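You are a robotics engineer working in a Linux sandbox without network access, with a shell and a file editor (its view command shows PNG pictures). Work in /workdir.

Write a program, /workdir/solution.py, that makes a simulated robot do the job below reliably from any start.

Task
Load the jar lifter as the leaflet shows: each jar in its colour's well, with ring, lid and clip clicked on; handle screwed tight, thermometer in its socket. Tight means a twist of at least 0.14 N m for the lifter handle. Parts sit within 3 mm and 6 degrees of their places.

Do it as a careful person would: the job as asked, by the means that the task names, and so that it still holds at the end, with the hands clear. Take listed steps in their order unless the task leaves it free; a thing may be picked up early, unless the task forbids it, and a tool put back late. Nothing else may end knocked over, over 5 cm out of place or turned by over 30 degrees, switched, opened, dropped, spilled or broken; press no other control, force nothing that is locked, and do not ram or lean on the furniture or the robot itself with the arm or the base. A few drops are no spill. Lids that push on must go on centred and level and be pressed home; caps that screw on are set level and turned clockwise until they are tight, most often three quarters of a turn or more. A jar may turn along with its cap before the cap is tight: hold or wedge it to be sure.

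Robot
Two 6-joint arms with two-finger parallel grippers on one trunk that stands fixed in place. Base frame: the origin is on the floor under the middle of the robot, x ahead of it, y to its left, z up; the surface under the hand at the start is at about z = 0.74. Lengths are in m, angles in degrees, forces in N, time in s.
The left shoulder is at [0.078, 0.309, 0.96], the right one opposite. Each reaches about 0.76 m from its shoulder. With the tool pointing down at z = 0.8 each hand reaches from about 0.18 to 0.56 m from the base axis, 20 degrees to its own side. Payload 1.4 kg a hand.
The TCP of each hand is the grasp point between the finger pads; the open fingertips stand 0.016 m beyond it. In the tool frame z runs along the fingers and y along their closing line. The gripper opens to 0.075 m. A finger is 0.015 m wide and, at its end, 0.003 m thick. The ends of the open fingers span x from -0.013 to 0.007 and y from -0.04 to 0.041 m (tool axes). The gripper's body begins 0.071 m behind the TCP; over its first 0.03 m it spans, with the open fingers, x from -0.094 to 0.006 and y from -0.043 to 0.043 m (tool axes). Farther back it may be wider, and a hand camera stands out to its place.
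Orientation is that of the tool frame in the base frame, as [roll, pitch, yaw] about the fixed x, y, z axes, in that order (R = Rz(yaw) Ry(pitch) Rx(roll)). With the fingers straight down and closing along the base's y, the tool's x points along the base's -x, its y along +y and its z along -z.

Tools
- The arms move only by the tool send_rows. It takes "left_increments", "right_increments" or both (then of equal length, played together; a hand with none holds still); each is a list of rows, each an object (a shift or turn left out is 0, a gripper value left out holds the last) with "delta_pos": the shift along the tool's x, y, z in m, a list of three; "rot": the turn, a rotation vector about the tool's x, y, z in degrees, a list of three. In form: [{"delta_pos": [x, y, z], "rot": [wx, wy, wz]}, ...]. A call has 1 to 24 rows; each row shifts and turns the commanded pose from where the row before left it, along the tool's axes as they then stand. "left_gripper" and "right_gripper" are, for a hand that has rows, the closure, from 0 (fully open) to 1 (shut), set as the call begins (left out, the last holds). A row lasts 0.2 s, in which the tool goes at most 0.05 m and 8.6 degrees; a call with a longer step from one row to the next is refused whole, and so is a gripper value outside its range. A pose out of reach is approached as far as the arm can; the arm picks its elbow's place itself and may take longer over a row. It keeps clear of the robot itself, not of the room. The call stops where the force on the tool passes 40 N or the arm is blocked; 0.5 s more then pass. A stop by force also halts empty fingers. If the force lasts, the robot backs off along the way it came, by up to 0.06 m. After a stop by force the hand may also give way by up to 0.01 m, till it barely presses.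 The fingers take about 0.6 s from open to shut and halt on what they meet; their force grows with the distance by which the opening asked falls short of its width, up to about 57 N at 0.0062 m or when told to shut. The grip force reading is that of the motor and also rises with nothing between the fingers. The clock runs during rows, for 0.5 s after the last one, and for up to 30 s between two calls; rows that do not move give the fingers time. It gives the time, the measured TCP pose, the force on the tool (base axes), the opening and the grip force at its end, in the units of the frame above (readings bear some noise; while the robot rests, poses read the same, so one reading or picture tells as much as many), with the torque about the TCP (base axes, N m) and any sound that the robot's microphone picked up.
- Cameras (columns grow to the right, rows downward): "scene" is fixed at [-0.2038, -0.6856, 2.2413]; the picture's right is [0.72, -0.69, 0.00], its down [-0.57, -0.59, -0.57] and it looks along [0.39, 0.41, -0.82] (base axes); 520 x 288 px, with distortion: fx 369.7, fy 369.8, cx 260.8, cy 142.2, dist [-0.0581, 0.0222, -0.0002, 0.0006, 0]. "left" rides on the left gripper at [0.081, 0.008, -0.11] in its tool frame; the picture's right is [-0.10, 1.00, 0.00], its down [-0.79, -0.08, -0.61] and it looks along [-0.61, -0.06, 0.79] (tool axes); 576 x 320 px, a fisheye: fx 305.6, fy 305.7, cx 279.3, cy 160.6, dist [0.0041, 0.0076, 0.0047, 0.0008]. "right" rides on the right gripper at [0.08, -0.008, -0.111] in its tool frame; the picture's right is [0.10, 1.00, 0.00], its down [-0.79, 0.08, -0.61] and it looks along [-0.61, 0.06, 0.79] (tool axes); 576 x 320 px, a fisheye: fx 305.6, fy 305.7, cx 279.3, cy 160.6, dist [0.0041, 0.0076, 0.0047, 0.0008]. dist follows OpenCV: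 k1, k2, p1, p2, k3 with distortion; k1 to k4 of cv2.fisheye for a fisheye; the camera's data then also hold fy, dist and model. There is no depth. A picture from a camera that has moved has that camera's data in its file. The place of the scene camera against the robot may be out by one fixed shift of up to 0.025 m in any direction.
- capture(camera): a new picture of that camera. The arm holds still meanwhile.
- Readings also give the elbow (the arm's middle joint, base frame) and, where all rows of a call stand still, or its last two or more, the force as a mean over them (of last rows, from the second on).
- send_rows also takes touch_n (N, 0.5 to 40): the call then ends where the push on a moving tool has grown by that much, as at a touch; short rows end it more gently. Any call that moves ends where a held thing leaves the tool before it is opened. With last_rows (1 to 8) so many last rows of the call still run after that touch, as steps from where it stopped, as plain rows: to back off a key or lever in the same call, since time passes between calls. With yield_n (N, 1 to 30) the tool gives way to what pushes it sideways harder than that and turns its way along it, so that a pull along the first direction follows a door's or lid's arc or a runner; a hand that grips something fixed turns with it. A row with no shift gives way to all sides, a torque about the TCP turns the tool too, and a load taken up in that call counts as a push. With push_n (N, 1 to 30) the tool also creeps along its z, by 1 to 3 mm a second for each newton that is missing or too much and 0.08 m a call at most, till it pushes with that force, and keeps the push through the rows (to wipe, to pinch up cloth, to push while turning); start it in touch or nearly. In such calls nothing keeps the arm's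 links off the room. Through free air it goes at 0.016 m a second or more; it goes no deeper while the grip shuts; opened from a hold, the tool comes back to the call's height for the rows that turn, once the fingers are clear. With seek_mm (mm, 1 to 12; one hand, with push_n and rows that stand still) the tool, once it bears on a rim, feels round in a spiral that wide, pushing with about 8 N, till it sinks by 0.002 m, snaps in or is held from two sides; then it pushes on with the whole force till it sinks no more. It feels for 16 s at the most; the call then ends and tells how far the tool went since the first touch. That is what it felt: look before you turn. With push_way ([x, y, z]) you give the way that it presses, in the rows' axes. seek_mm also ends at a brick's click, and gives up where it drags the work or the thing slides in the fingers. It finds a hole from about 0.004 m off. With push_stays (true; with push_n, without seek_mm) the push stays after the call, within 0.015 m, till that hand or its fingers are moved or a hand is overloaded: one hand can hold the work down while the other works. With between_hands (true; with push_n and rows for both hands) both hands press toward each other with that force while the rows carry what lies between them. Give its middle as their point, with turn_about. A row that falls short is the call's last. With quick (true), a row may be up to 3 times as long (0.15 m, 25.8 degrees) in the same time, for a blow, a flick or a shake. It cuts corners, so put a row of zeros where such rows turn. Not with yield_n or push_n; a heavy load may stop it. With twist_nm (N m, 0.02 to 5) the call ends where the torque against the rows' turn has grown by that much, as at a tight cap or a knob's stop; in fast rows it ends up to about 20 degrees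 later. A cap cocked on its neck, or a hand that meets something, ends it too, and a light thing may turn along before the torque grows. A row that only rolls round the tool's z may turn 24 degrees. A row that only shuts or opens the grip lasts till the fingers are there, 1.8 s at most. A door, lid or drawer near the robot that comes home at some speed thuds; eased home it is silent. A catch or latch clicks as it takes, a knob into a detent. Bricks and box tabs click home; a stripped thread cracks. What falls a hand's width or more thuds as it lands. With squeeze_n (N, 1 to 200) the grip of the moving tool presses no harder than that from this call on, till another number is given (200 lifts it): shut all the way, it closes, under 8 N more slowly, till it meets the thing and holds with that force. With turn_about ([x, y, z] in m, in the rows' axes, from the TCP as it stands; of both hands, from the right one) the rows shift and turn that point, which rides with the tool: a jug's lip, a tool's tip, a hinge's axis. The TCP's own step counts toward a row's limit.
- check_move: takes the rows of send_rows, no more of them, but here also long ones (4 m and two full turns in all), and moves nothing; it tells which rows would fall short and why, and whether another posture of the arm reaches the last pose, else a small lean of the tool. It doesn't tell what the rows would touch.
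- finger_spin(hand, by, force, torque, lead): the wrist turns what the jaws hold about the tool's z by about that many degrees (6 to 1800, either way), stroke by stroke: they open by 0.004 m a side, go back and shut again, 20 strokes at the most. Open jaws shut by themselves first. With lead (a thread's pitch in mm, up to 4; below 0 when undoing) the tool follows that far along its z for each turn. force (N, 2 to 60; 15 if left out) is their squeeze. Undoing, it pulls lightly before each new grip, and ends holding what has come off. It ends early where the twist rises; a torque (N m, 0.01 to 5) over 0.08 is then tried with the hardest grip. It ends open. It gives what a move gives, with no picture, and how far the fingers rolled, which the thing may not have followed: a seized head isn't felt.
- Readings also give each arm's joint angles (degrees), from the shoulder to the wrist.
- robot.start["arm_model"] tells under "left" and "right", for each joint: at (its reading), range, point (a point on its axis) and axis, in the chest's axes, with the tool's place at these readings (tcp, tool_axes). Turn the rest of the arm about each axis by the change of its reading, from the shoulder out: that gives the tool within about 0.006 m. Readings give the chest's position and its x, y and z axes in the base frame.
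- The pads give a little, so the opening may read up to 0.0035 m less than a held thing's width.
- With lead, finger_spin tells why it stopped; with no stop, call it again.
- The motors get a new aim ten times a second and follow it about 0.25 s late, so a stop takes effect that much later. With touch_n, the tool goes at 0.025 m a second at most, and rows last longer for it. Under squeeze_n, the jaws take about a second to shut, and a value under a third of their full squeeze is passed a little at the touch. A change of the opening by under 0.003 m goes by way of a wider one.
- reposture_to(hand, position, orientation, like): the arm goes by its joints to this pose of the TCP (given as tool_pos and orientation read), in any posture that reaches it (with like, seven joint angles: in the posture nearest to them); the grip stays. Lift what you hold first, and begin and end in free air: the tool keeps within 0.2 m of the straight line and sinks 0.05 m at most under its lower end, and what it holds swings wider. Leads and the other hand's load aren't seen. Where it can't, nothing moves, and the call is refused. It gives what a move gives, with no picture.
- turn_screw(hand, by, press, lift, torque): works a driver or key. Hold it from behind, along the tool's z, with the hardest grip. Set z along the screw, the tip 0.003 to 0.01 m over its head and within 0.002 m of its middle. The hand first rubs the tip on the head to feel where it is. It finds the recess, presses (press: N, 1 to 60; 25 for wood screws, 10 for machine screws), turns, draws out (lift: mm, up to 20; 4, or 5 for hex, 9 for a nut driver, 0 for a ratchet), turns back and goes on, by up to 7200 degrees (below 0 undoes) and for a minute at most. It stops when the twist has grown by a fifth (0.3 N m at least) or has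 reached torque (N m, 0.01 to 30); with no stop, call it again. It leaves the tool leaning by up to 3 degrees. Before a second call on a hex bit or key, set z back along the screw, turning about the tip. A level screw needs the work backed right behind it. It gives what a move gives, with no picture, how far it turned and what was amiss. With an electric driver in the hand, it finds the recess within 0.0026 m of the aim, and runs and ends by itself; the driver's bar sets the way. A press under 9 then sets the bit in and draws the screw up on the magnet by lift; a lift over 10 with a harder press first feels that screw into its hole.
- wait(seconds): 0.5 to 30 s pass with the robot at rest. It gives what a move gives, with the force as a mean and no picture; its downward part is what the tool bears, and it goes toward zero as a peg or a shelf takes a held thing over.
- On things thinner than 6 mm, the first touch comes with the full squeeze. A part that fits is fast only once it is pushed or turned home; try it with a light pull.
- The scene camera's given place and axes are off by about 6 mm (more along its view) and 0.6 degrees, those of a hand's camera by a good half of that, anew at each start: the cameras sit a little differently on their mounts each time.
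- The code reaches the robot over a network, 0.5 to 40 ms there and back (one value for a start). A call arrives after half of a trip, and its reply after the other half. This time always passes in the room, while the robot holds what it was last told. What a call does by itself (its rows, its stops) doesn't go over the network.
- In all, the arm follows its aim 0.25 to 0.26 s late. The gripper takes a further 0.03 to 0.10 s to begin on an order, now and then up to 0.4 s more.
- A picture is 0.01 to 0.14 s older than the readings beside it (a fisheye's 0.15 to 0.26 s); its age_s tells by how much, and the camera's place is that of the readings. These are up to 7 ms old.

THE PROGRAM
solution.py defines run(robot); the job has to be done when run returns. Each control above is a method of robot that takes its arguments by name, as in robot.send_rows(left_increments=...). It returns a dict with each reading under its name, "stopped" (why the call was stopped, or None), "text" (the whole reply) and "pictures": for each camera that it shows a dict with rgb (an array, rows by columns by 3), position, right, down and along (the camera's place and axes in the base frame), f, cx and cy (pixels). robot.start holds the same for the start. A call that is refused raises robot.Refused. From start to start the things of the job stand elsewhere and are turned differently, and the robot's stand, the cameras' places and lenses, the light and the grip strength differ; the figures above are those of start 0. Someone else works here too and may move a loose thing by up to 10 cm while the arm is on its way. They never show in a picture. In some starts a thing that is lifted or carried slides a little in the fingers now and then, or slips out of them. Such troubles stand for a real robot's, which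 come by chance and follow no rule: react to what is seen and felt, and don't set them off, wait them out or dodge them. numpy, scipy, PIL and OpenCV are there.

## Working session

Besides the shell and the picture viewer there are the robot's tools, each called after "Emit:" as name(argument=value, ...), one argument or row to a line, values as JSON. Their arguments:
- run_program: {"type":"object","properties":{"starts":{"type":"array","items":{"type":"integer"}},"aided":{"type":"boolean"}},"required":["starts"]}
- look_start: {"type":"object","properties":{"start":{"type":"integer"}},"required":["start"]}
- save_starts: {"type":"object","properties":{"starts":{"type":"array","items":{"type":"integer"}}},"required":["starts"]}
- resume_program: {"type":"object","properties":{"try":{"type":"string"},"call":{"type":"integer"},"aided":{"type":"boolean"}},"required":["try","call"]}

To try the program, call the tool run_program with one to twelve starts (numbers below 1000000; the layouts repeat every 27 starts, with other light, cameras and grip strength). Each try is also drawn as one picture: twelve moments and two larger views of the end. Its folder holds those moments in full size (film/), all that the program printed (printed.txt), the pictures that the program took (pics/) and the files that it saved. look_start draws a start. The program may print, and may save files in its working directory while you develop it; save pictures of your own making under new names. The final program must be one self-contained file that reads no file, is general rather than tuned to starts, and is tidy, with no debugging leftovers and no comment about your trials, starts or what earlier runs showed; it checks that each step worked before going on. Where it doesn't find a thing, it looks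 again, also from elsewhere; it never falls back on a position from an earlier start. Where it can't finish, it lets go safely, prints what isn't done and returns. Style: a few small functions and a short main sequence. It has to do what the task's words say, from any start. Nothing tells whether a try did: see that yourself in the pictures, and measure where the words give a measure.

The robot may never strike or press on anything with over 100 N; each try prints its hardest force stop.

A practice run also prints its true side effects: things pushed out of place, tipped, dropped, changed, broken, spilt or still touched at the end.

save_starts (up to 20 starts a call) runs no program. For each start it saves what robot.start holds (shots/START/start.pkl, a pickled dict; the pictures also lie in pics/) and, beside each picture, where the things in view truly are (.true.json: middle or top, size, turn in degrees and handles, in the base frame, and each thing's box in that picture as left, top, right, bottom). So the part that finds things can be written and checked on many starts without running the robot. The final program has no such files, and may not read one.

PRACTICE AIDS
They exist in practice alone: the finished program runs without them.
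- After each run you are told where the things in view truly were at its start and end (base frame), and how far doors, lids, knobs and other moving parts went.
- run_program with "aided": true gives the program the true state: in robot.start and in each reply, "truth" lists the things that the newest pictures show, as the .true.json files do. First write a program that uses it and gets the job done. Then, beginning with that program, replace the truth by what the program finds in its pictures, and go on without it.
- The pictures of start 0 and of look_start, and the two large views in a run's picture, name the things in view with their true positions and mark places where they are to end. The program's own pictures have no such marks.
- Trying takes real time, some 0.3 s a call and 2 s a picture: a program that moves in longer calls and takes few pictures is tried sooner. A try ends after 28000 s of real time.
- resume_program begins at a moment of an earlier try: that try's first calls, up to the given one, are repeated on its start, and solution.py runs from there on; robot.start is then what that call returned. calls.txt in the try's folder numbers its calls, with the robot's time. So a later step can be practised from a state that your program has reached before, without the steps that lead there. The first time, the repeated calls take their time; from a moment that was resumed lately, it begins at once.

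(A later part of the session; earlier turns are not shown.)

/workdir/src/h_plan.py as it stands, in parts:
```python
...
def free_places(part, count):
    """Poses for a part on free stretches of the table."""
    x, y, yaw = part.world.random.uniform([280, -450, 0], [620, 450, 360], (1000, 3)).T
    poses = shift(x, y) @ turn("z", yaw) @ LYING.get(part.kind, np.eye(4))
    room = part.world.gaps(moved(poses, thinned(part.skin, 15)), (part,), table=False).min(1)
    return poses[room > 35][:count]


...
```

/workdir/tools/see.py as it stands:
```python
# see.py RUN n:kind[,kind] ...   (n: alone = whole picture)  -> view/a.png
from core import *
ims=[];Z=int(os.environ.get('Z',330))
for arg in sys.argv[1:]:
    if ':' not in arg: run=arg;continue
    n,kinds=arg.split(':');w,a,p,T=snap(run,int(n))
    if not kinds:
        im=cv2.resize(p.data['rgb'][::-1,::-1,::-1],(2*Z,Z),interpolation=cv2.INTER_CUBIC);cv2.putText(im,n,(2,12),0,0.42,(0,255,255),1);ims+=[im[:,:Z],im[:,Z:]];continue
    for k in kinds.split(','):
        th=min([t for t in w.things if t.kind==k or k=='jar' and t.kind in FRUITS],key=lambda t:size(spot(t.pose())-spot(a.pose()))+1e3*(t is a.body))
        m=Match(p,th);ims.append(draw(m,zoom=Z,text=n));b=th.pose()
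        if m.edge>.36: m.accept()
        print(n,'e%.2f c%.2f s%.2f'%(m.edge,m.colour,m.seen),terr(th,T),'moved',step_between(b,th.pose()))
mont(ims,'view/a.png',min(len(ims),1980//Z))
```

Emit:
run_program(
  starts=[25,11,21,23],
  aided=true,
)

```text
start 25: the program ran to its end; ended at 167 s after 68 calls; force stops 0; side effects: none; picture: runs/017_start25/film.png
truly, at the start (base frame, m): jar lifter middle [0.465, -0.005, 0.761], turned 93.0 degrees; bottled plum jar middle [0.474, 0.334, 0.781], turned -103.0 degrees; rubber ring middle [0.485, -0.169, 0.762], turned -90.0 degrees; bottling lid middle [0.58, -0.288, 0.747], turned -167.0 degrees; bottled apricot jar middle [0.486, 0.208, 0.781], turned 7.0 degrees; rubber ring middle [0.485, -0.255, 0.762], turned -90.0 degrees; bottling lid middle [0.645, -0.046, 0.747], turned -25.0 degrees; bottled gooseberry jar middle [0.722, 0.253, 0.781], turned -79.0 degrees; rubber ring middle [0.485, -0.341, 0.762], turned -90.0 degrees; bottling lid middle [0.396, -0.32, 0.747], turned -47.0 degrees; bottling thermometer middle [0.77, -0.25, 0.752], turned 3.0 degrees; spring clip middle [0.577, 0.165, 0.759], turned 97.0 degrees; spring clip middle [0.657, 0.141, 0.759], turned 66.0 degrees; spring clip middle [0.561, 0.31, 0.759], turned -50.0 degrees; lifter handle middle [0.563, -0.355, 0.752], turned 25.0 degrees; ring board middle [0.485, -0.255, 0.752], turned -90.0 degrees
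truly, at the end (base frame, m): jar lifter middle [0.465, -0.005, 0.761], turned 93.0 degrees; bottled plum jar middle [0.474, 0.334, 0.781], turned -103.0 degrees; rubber ring middle [0.485, -0.169, 0.762], turned -90.0 degrees; bottling lid middle [0.58, -0.288, 0.747], turned -167.0 degrees; bottled apricot jar middle [0.486, 0.208, 0.781], turned 7.0 degrees; rubber ring middle [0.485, -0.255, 0.762], turned -90.0 degrees; bottling lid middle [0.645, -0.046, 0.747], turned -25.0 degrees; bottled gooseberry jar middle [0.722, 0.253, 0.781], turned -79.0 degrees; rubber ring middle [0.485, -0.341, 0.762], turned -90.0 degrees; bottling lid middle [0.396, -0.32, 0.747], turned -47.0 degrees; bottling thermometer middle [0.77, -0.25, 0.752], turned 3.0 degrees; spring clip middle [0.577, 0.165, 0.759], turned 97.0 degrees; spring clip middle [0.657, 0.141, 0.759], turned 66.0 degrees; spring clip middle [0.561, 0.31, 0.759], turned -50.0 degrees; lifter handle middle [0.563, -0.355, 0.752], turned 25.0 degrees; ring board middle [0.485, -0.255, 0.752], turned -90.0 degrees
TypeError("World.gaps() got an unexpected keyword argument 'table'")

start 11: the program ran to its end; ended at 372 s after 182 calls; force stops 0; side effects: none; picture: runs/017_start11/film.png
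truly, at the start (base frame, m): jar lifter middle [0.463, -0.008, 0.761], turned -90.0 degrees; bottled plum jar middle [0.52, 0.386, 0.781], turned 37.0 degrees; rubber ring middle [0.321, -0.178, 0.762], turned -80.0 degrees; bottling lid middle [0.574, -0.376, 0.747], turned 110.0 degrees; bottled apricot jar middle [0.503, 0.229, 0.781], turned -156.0 degrees; rubber ring middle [0.337, -0.263, 0.762], turned -80.0 degrees; bottling lid middle [0.663, -0.32, 0.747], turned -8.0 degrees; bottled gooseberry jar middle [0.613, 0.186, 0.781], turned -1.0 degrees; rubber ring middle [0.352, -0.347, 0.762], turned -80.0 degrees; bottling lid middle [0.486, -0.436, 0.747], turned 75.0 degrees; bottling thermometer middle [0.51, -0.226, 0.752], turned -136.0 degrees; spring clip middle [0.668, 0.113, 0.759], turned -41.0 degrees; spring clip middle [0.392, 0.151, 0.759], turned -29.0 degrees; spring clip middle [0.65, 0.298, 0.759], turned 7.0 degrees; lifter handle middle [0.656, -0.003, 0.752], turned 156.0 degrees; ring board middle [0.337, -0.263, 0.752], turned -80.0 degrees
truly, at the end (base frame, m): jar lifter middle [0.463, -0.008, 0.761], turned -90.0 degrees; bottled plum jar middle [0.52, 0.386, 0.781], turned 37.0 degrees; rubber ring middle [0.321, -0.178, 0.762], turned -80.0 degrees; bottling lid middle [0.574, -0.376, 0.747], turned 110.0 degrees; bottled apricot jar middle [0.503, 0.229, 0.781], turned -156.0 degrees; rubber ring middle [0.337, -0.263, 0.762], turned -80.0 degrees; bottling lid middle [0.663, -0.32, 0.747], turned -8.0 degrees; bottled gooseberry jar middle [0.613, 0.186, 0.781], turned -1.0 degrees; rubber ring middle [0.352, -0.347, 0.762], turned -80.0 degrees; bottling lid middle [0.486, -0.436, 0.747], turned 75.0 degrees;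 bottling thermometer middle [0.385, -0.008, 0.815], turned 58.0 degrees; spring clip middle [0.668, 0.113, 0.759], turned -41.0 degrees; spring clip middle [0.392, 0.151, 0.759], turned -29.0 degrees; spring clip middle [0.65, 0.298, 0.759], turned 7.0 degrees; lifter handle middle [0.656, -0.003, 0.752], turned 156.0 degrees; ring board middle [0.337, -0.263, 0.752], turned -80.0 degrees

start 21: the program ran to its end; ended at 168 s after 65 calls; force stops 0; side effects: none; picture: runs/017_start21/film.png
truly, at the start (base frame, m): jar lifter middle [0.452, 0.002, 0.761], turned -88.0 degrees; bottled plum jar middle [0.24, 0.059, 0.781], turned -40.0 degrees; rubber ring middle [0.404, -0.166, 0.762], turned -90.0 degrees; bottling lid middle [0.777, -0.258, 0.747], turned -12.0 degrees; bottled apricot jar middle [0.216, 0.242, 0.781], turned -13.0 degrees; rubber ring middle [0.404, -0.252, 0.762], turned -90.0 degrees; bottling lid middle [0.648, -0.055, 0.747], turned -130.0 degrees; bottled gooseberry jar middle [0.578, 0.178, 0.781], turned -83.0 degrees; rubber ring middle [0.404, -0.338, 0.762], turned -90.0 degrees; bottling lid middle [0.495, -0.468, 0.747], turned -72.0 degrees; bottling thermometer middle [0.604, -0.33, 0.752], turned 57.0 degrees; spring clip middle [0.612, 0.067, 0.759], turned 128.0 degrees; spring clip middle [0.374, 0.458, 0.759], turned 148.0 degrees; spring clip middle [0.505, 0.315, 0.759], turned -146.0 degrees; lifter handle middle [0.549, -0.164, 0.752], turned 177.0 degrees; ring board middle [0.404, -0.252, 0.752], turned -90.0 degrees
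truly, at the end (base frame, m): jar lifter middle [0.452, 0.002, 0.761], turned -88.0 degrees; bottled plum jar middle [0.24, 0.059, 0.781], turned -40.0 degrees; rubber ring middle [0.404, -0.166, 0.762], turned -90.0 degrees; bottling lid middle [0.777, -0.258, 0.747], turned -12.0 degrees; rubber ring middle [0.404, -0.252, 0.762], turned -90.0 degrees; bottling lid middle [0.648, -0.055, 0.747], turned -130.0 degrees; bottled gooseberry jar middle [0.578, 0.178, 0.781], turned -83.0 degrees; rubber ring middle [0.404, -0.338, 0.762], turned -90.0 degrees; bottling lid middle [0.495, -0.468, 0.747], turned -72.0 degrees; bottling thermometer middle [0.604, -0.33, 0.752], turned 57.0 degrees; spring clip middle [0.612, 0.067, 0.759], turned 128.0 degrees; spring clip middle [0.374, 0.458, 0.759], turned 148.0 degrees; spring clip middle [0.505, 0.315, 0.759], turned -146.0 degrees; lifter handle middle [0.549, -0.164, 0.752], turned 177.0 degrees; ring board middle [0.404, -0.252, 0.752], turned -90.0 degrees
TypeError("World.gaps() got an unexpected keyword argument 'table'")

start 23: the program ran to its end; ended at 377 s after 183 calls; force stops 0; side effects: none; picture: runs/017_start23/film.png
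truly, at the start (base frame, m): jar lifter middle [0.504, 0.099, 0.761], turned -88.0 degrees; bottled plum jar middle [0.604, 0.277, 0.781], turned -151.0 degrees; rubber ring middle [0.485, -0.069, 0.762], turned -90.0 degrees; bottling lid middle [0.569, -0.058, 0.747], turned -94.0 degrees; bottled apricot jar middle [0.731, 0.459, 0.781], turned -3.0 degrees; rubber ring middle [0.485, -0.155, 0.762], turned -90.0 degrees; bottling lid middle [0.447, -0.329, 0.747], turned 94.0 degrees; bottled gooseberry jar middle [0.632, 0.41, 0.781], turned -121.0 degrees; rubber ring middle [0.485, -0.241, 0.762], turned -90.0 degrees; bottling lid middle [0.699, -0.304, 0.747], turned 88.0 degrees; bottling thermometer middle [0.272, -0.099, 0.752], turned 31.0 degrees; spring clip middle [0.496, 0.3, 0.759], turned -115.0 degrees; spring clip middle [0.32, 0.306, 0.759], turned -99.0 degrees; spring clip middle [0.469, 0.48, 0.759], turned 27.0 degrees; lifter handle middle [0.701, 0.141, 0.752], turned -32.0 degrees; ring board middle [0.485, -0.155, 0.752], turned -90.0 degrees
truly, at the end (base frame, m): jar lifter middle [0.504, 0.099, 0.761], turned -88.0 degrees; bottled plum jar middle [0.604, 0.277, 0.781], turned -151.0 degrees; rubber ring middle [0.485, -0.069, 0.762], turned -90.0 degrees; bottling lid middle [0.569, -0.058, 0.747], turned -94.0 degrees; bottled apricot jar middle [0.731, 0.459, 0.781], turned -3.0 degrees; rubber ring middle [0.485, -0.155, 0.762], turned -90.0 degrees; bottling lid middle [0.447, -0.329, 0.747], turned 94.0 degrees; bottled gooseberry jar middle [0.632, 0.41, 0.781], turned -121.0 degrees; rubber ring middle [0.485, -0.241, 0.762], turned -90.0 degrees; bottling lid middle [0.699, -0.304, 0.747], turned 88.0 degrees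; bottling thermometer middle [0.427, 0.096, 0.815], turned 133.0 degrees; spring clip middle [0.496, 0.3, 0.759], turned -115.0 degrees; spring clip middle [0.32, 0.306, 0.759], turned -99.0 degrees; spring clip middle [0.469, 0.48, 0.759], turned 27.0 degrees; lifter handle middle [0.701, 0.141, 0.752], turned -32.0 degrees
```

```bash
cd /workdir && for r in 11 23; do echo == $r; grep -v -E " see |find|^\[[0-9]*\] [<>] (cal|surv)" runs/017_start$r/log.txt | cut -c1-150; done; grep -h find runs/017_*/log.txt | awk '{ if ($0 ~ / F /) print; }' | head -20; grep -h " see " runs/017_start11/log.txt | sed -n '24,40p' | cut -c1-150
```

```text
== 11
[68] direct <L w32 lean-126 cinf>
[68] > halfway handle 
[68] < halfway (inf None None)
[68] direct <R w38 lean-42 c1.9>
[68] > pick thermometer <R w38 lean-42 c1.9>
[83] > observe L [388.1 -9.3 57.0] (lifter thermometer)
[90] HOVER [-0.1 0.3 19.8 0.2 -0.4 -0.5]
[91] TOUCH [1.0 -0.2 16.0 -0.1 -0.1 0.1] [-0.5 1.4 2.5] [8.0 13.0 1.0]
[92] TOUCH seen [1.1 -0.0 16.1 -0.1 -0.1 0.1]
[93] DOWN [-0.2 0.6 16.0 -0.3 -0.3 0.4] [-0.7 0.6 3.0] [1.0 16.0 4.0]
[94] DOWN seen [-0.1 0.4 15.9 -0.3 -0.2 0.3]
[99] HOVER [0.9 0.1 20.6 0.7 -0.5 -0.9]
[104] HOVER [0.2 -0.5 20.1 1.0 -0.5 -1.5]
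[105] TOUCH [0.8 2.2 17.9 0.5 -0.3 -0.2] [0.3 0.3 0.4] [2.0 4.0 1.0]
[106] TOUCH seen [1.2 2.2 18.0 0.6 -0.3 -0.3]
[107] DOWN [1.3 1.9 13.3 0.3 -0.3 -0.1] [0.2 0.8 0.3] [-5.0 3.0 2.0]
[108] DOWN seen [1.4 1.9 13.3 0.3 -0.3 -0.1]
[114] HOVER [-0.2 1.5 19.9 -0.1 1.1 0.7]
[119] HOVER [0.4 0.3 20.1 -0.6 1.4 1.2]
[120] TOUCH [0.9 -2.0 17.2 -0.4 0.6 0.0] [0.6 0.8 1.0] [0.0 4.0 1.0]
[121] TOUCH seen [1.3 -2.0 17.4 -0.3 0.5 -0.0]
[122] DOWN [2.2 -1.2 16.7 -0.6 -0.5 0.2] [-0.9 -1.1 2.5] [-4.0 11.0 -2.0]
[123] DOWN seen [2.6 -1.3 17.0 -0.6 -0.6 0.2]
[129] HOVER [-0.9 1.2 19.8 1.5 -1.4 -2.6]
[134] HOVER [-0.8 0.9 19.9 1.6 -1.3 -2.6]
[139] HOVER [0.0 -0.2 19.9 1.3 -1.2 -2.4]
[140] TOUCH [1.0 -0.3 17.3 0.4 -0.2 -0.7] [-0.7 -0.2 1.3] [2.0 9.0 -2.0]
[141] TOUCH seen [1.4 -0.4 17.5 0.4 -0.3 -0.7]
[142] DOWN [1.0 0.3 17.3 0.2 -0.4 -0.2] [-0.6 0.5 3.0] [1.0 13.0 -3.0]
[143] DOWN seen [1.1 0.3 17.4 0.2 -0.4 -0.2]
[149] HOVER [-0.9 0.7 19.5 0.4 0.2 0.0]
[153] HOVER [-0.0 0.0 19.3 0.6 0.2 -0.6]
[154] TOUCH [-0.5 -0.7 17.7 0.2 0.3 -0.4] [-0.4 -1.1 1.0] [2.0 6.0 -2.0]
[155] TOUCH seen [-0.4 -0.6 17.9 0.2 0.3 -0.4]
[156] DOWN [0.4 0.1 17.4 -0.1 -0.3 0.1] [-0.5 0.5 2.5] [-1.0 10.0 -1.0]
[157] DOWN seen [0.9 0.1 17.7 -0.1 -0.4 0.1]
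[163] HOVER [-0.4 0.3 21.2 -0.6 0.2 0.7]
[164] TOUCH [0.3 0.5 17.4 0.0 -0.0 -0.2] [-0.2 -0.3 0.4] [-2.0 2.0 -4.0]
[165] TOUCH seen [0.8 0.4 17.7 0.0 -0.1 -0.2]
[166] DOWN [0.8 3.1 11.8 0.5 -0.2 0.0] [0.3 0.4 0.5] [2.0 -7.0 4.0]
[167] DOWN seen [0.9 3.3 12.0 0.5 -0.3 0.0]
[168] DOWN 6 [1.3 2.7 8.3 0.5 -0.4 0.0] [0.1 0.5 0.3] [0.0 1.0 1.0]
[169] DOWN 0 [1.8 1.9 1.5 0.6 -0.4 -0.0] [0.2 0.1 0.4] [1.0 -5.0 1.0]
[170] DOWN -6 [1.1 2.6 -4.2 0.7 -0.4 -0.2] [0.3 0.1 0.1] [0.0 -4.0 1.0]
[171] DOWN -12 [1.3 2.4 -10.4 0.6 -0.4 -0.2] [0.1 0.8 0.4] [4.0 0.0 1.0]
[172] DOWN -18 [1.5 2.0 -12.8 0.5 -0.4 -0.2] [-0.5 -0.2 3.1] [3.0 10.0 1.0]
[173] seen [2.0 2.6 -11.9 0.7 -0.5 -0.2]
[176] RELEASED [1.0 2.4 -10.8 0.8 -0.1 -0.3]
[182] cpu 49.42
== 23
[68] direct <L w32 lean-126 cinf>
[68] > halfway handle 
[68] < halfway (inf None None)
[68] direct <R w38 lean42 c0.8>
[68] > pick thermometer <R w38 lean42 c0.8>
[84] > observe L [413.3 92.9 57.0] (lifter thermometer)
[95] HOVER [-0.1 0.6 20.8 0.8 0.3 -3.8]
[96] TOUCH [2.6 1.2 17.0 0.3 -0.3 -0.3] [0.2 1.2 1.1] [-5.0 6.0 -4.0]
[97] TOUCH seen [2.5 2.2 17.4 0.5 -0.3 -0.3]
[98] DOWN [4.5 3.5 16.7 0.8 -0.5 -0.3] [-0.2 -0.3 2.1] [-12.0 3.0 2.0]
[99] DOWN seen [4.7 3.7 16.8 0.8 -0.6 -0.3]
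[105] HOVER [0.4 0.1 19.9 0.8 0.6 -3.2]
[106] TOUCH [0.8 3.9 18.9 0.8 -0.0 -0.7] [0.3 0.6 0.3] [0.0 2.0 0.0]
[107] TOUCH seen [1.0 4.2 19.1 0.8 -0.0 -0.7]
[108] DOWN [2.5 6.6 17.1 1.2 -0.4 -0.4] [0.4 0.7 2.1] [-7.0 9.0 -1.0]
[109] DOWN seen [2.6 6.9 17.3 1.3 -0.4 -0.4]
[115] HOVER [-0.7 0.3 22.4 0.2 0.3 0.3]
[120] HOVER [-0.6 -0.4 18.1 0.6 0.9 -2.3]
[125] HOVER [-0.4 0.1 18.6 0.8 0.8 -2.3]
[126] TOUCH [2.0 1.4 17.1 0.3 -0.1 -0.4] [0.1 0.3 -0.1] [1.0 4.0 0.0]
[127] TOUCH seen [2.4 1.7 17.4 0.4 -0.2 -0.4]
[128] DOWN [0.1 2.1 13.5 0.2 -0.2 0.3] [0.8 0.7 0.7] [-3.0 -1.0 1.0]
[129] DOWN seen [0.5 2.3 13.8 0.2 -0.2 0.3]
[135] HOVER [-0.2 -0.2 21.5 0.4 0.0 -2.1]
[136] TOUCH [1.9 0.8 17.4 0.3 -0.2 -0.1] [1.1 0.8 0.0] [-3.0 2.0 -2.0]
[137] TOUCH seen [1.5 1.7 17.7 0.4 -0.2 -0.1]
[138] DOWN [-0.4 3.6 13.1 0.2 -0.2 0.4] [-0.9 -0.2 0.0] [1.0 8.0 1.0]
[139] DOWN seen [-0.0 4.0 13.6 0.3 -0.3 0.4]
[145] HOVER [0.9 -0.1 20.4 0.4 0.5 -1.9]
[150] HOVER [-0.6 0.7 21.0 0.3 0.4 -1.7]
[155] HOVER [1.7 1.6 21.0 0.6 0.2 -1.9]
[160] HOVER [-0.4 -0.7 20.4 -0.9 0.1 2.9]
[165] HOVER [-0.6 -0.0 20.4 -0.6 0.2 2.5]
[166] TOUCH [2.5 0.5 17.4 0.1 -0.2 0.6] [-0.1 -0.0 -0.2] [2.0 1.0 2.0]
[167] TOUCH seen [2.4 0.9 17.5 0.1 -0.2 0.6]
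[168] DOWN [0.3 2.6 11.1 0.3 -0.1 0.5] [-0.6 -1.0 -0.1] [3.0 -2.0 5.0]
[169] DOWN seen [0.6 2.8 11.4 0.4 -0.1 0.5]
[170] DOWN 6 [0.3 2.9 6.1 0.4 -0.2 0.2] [-0.4 -1.0 -0.2] [1.0 -3.0 -3.0]
[171] DOWN 0 [0.9 1.9 1.7 0.4 -0.2 0.2] [-0.7 -0.8 -0.1] [-2.0 2.0 1.0]
[172] DOWN -6 [1.2 1.7 -4.9 0.3 -0.1 -0.0] [0.0 -0.3 0.1] [-1.0 -1.0 0.0]
[173] DOWN -12 [1.3 1.5 -9.3 0.4 -0.2 0.0] [0.2 0.5 0.2] [2.0 -1.0 -2.0]
[174] DOWN -18 [1.2 2.7 -13.3 0.3 -0.3 0.1] [-0.6 -0.7 3.8] [-8.0 7.0 1.0]
[175] seen [0.9 4.3 -12.1 0.5 -0.4 0.2]
[178] RELEASED [0.9 4.6 -12.1 0.7 -0.2 0.3]
[183] cpu 48.97
[33]  see R lifter T m0.91 c0.89 s0.71 z0.7 [-0.1 -0.1 0.0 -0.0 0.0] err[7.4 -0.7 0.0] at[463 -8 21] t0/0.0 y-90
[38]  see L fingers T m0.91 c0.91 s1.00 z0.2 [-0.0 0.0 -0.0 -0.0 0.0] [420 27 187]
[38]  see L lifter T m0.91 c0.82 s0.72 z0.3 [-0.0 0.0 0.0 0.0 0.0] err[7.4 -0.7 0.0] at[463 -8 21] t0/0.0 y-90
[72]  see R thermometer T m0.74 c0.57 s1.00 z2.0 [-0.8 -0.3 1.8 0.1 0.0] err[3.9 -0.8 0.6] at[510 -226 12] t82/82.2 y-136
[72]  see R lifter T m0.91 c0.71 s0.15 z1.1 [0.4 0.1 0.0 0.0 0.0] err[3.2 -0.8 0.0] at[463 -8 21] t0/0.0 y-90
[72]  see R ring2 T m0.91 c0.75 s0.85 z1.2 [0.6 0.4 -0.0 -0.0 0.0] err[3.4 -1.6 0.0] at[337 -263 22] t0/0.0 y-80
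[72]  see R board T m0.71 c0.72 s0.46 z1.0 [-0.1 0.2 -0.0 0.0 0.0] err[3.5 -2.0 -0.0] at[337 -263 12] t0/0.0 y-80
[74]  see R thermometer T m0.72 c0.21 s1.00 z1.8 [-0.4 -0.1 0.2 0.9 -1.0] err[3.1 -1.0 0.6] at[510 -226 12] t82/82.3 y-136
[74]  see R ring2 T m0.88 c0.75 s0.45 z1.1 [0.1 0.0 0.0 -0.0 -0.0] err[3.5 -1.9 0.0] at[337 -263 22] t0/0.0 y-80
[74]  see R board T m0.76 c0.63 s0.39 z1.2 [-0.1 -0.0 0.0 0.0 -0.0] err[3.4 -2.0 -0.0] at[337 -263 12] t0/0.0 y-80
[74]  see R block T m0.74 c0.36 s0.81 z0.7 [0.5 0.1 -0.0 -0.0 -0.0] [629 -201 0]
[74]  see R handle T m0.68 c0.69 s0.35 z0.9 [0.3 0.7 -0.2 0.2 -0.0] err[2.5 -0.8 -0.2] at[656 -3 12] t86/86.2 y156
[76]  see R thermometer T m0.74 c0.00 s1.00 z1.0 [-0.1 0.1 0.0 -0.4 0.5] err[2.8 -0.9 0.6] at[510 -226 12] t82/82.2 y-136
[79]  see R thermometer T m0.82 c0.17 s0.71 z0.4 [-0.4 0.2 0.3 -0.1 -0.0] err[2.7 -0.5 1.2] at[508 -227 51] t82/82.0 y-137
[83]  see R lifter T m0.91 c0.95 s0.71 z1.2 [0.1 -0.0 0.0 -0.0 -0.0] err[3.1 -1.0 0.0] at[463 -8 21] t0/0.0 y-90
[83]  see R thermometer T m0.76 c0.95 s0.76 z2.8 [-0.4 0.4 -3.1 0.1 0.1] err[3.0 -0.3 -1.0] at[383 -7 112] t1/0.6 y59
[86]  see L lifter T m0.84 c0.71 s0.93 z0.6 [0.0 -0.1 -0.0 -0.0 -0.0] err[3.1 -1.1 -0.0] at[463 -8 21] t0/0.0 y-90
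```

```bash
cd /workdir && sed -i 's/table=False/floor=-99/' src/h_plan.py; grep -h " see " runs/017_start23/log.txt | awk -F'[][]' '$2>=84 && $2<=99' | cut -c1-140;  Z=380 python3 tools/see.py 017_start11 86: 86:thermometer 88:thermometer 176:thermometer 017_start23 89: 87:thermometer 89:thermometer 178:thermometer >/dev/null
```

```text
[84]  see R lifter T m0.92 c0.96 s0.35 z0.2 [0.0 -0.0 0.0 -0.0 -0.0] err[-12.8 -3.4 -0.0] at[504 99 21] t0/0.0 y-88
[84]  see R thermometer T m0.54 c0.22 s0.59 z1.1 [-0.2 0.6 -0.1 0.3 -0.0] err[-12.8 -2.0 -0.2] at[424 97 115] t0/0.4 y133
[87]  see L lifter T m0.77 c0.68 s0.99 z0.9 [0.0 -0.1 0.0 -0.0 0.0] err[-12.8 -3.6 -0.0] at[504 99 21] t0/0.0 y-88
[87]  see L thermometer T m0.51 c0.31 s0.78 z0.9 [-0.2 -0.3 -0.1 -0.0 -0.0] err[-12.0 -2.4 0.7] at[423 97 114] t0/0.4 y133
[90]  see L lifter T m0.82 c0.71 s0.86 z0.9 [-0.0 -0.1 0.0 0.0 0.0] err[-12.7 -3.7 -0.0] at[504 99 21] t0/0.0 y-88
[90]  see L thermometer T m0.56 c0.45 s0.87 z2.2 [-0.1 -0.2 -0.4 -0.1 -0.0] err[-11.1 -1.5 1.3] at[422 96 113] t0/0.3 y133
[95]  see L lifter T m0.82 c0.70 s0.86 z0.8 [-0.0 0.0 0.0 -0.0 0.0] err[-12.9 -3.8 0.0] at[504 99 21] t0/0.0 y-88
[95]  see L thermometer T m0.58 c0.34 s0.89 z1.5 [-0.1 0.6 0.7 0.1 -0.0] err[-11.6 -1.8 0.8] at[425 94 108] t0/0.8 y129
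[97]  see L lifter T m0.81 c0.70 s0.85 z0.7 [-0.0 0.0 0.0 -0.0 0.0] err[-12.9 -3.8 0.0] at[504 99 21] t0/0.0 y-88
[97]  see L thermometer T m0.55 c0.38 s0.87 z1.3 [-0.1 0.9 0.5 0.2 -0.0] err[-12.7 -2.0 0.4] at[428 96 105] t1/0.6 y132
[99]  see L lifter T m0.81 c0.71 s0.85 z0.7 [-0.0 0.0 0.0 -0.0 0.0] err[-12.9 -3.8 0.0] at[504 99 21] t0/0.0 y-88
[99]  see L thermometer T m0.49 c0.29 s0.87 z0.5 [0.1 0.3 0.2 0.1 -0.0] err[-11.7 -1.8 -0.2] at[429 97 105] t1/1.0 y132Traceback (most recent call last):
  File "/workdir/tools/see.py", line 6, in <module>
    n,kinds=arg.split(':');w,a,p,T=snap(run,int(n))
                                   ~~~~^^^^^^^^^^^^
  File "/workdir/tools/core.py", line 32, in snap
    def snap(run,n): return thaw('/workdir/runs/%s/snap%04d.pkl'%(run,n))
                            ~~~~^^^^^^^^^^^^^^^^^^^^^^^^^^^^^^^^^^^^^^^^^
  File "/workdir/tools/core.py", line 22, in thaw
    d=pickle.load(gzip.open(f))
                  ~~~~~~~~~^^^
    binary_file = GzipFile(filename, gz_mode, compresslevel)
    fileobj = self.myfileobj = builtins.open(filename, mode or 'rb')
                               ~~~~~~~~~~~~~^^^^^^^^^^^^^^^^^^^^^^^^
FileNotFoundError: [Errno 2] No such file or directory: '/workdir/runs/017_start23/snap0089.pkl'
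```

View /workdir/view/a.png

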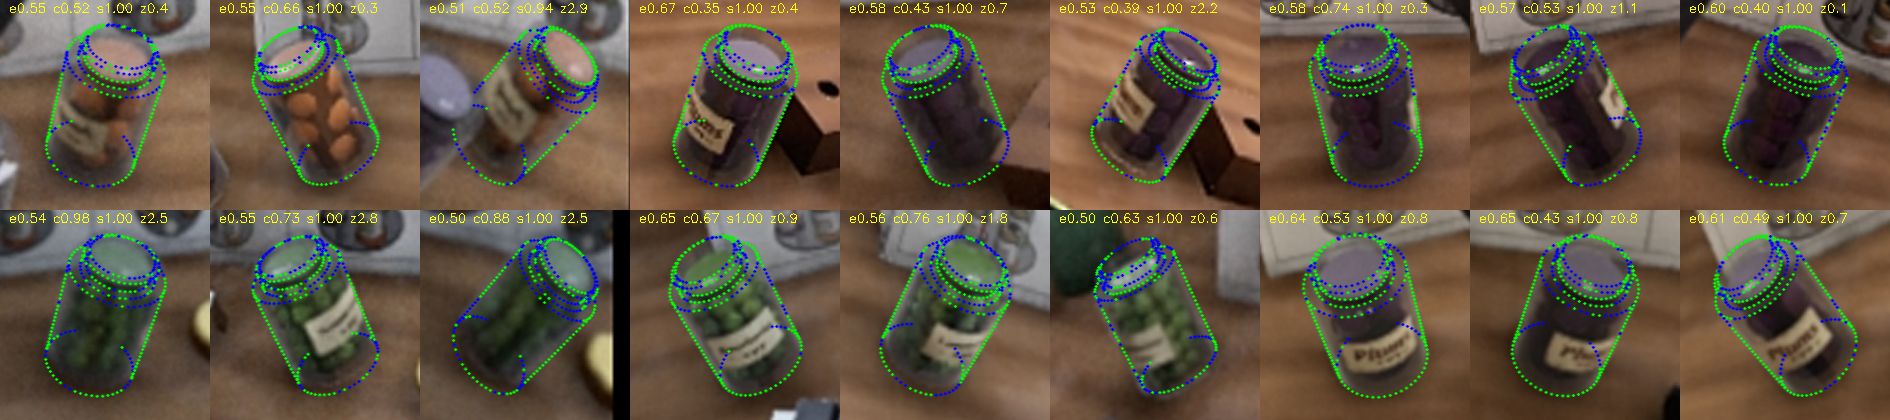

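```bash
cd /workdir && sed -i 's/w,a,p,T=snap(run,int(n))/n=str(min(k for k in snaps(run) if k>=int(n)));w,a,p,T=snap(run,int(n))/' tools/see.py; Z=380 python3 tools/see.py 017_start11 86: 86:thermometer 87:thermometer 176:thermometer 017_start23 89: 87:thermometer 89:thermometer 178:thermometer >/dev/null
```

```text
(no output)
```

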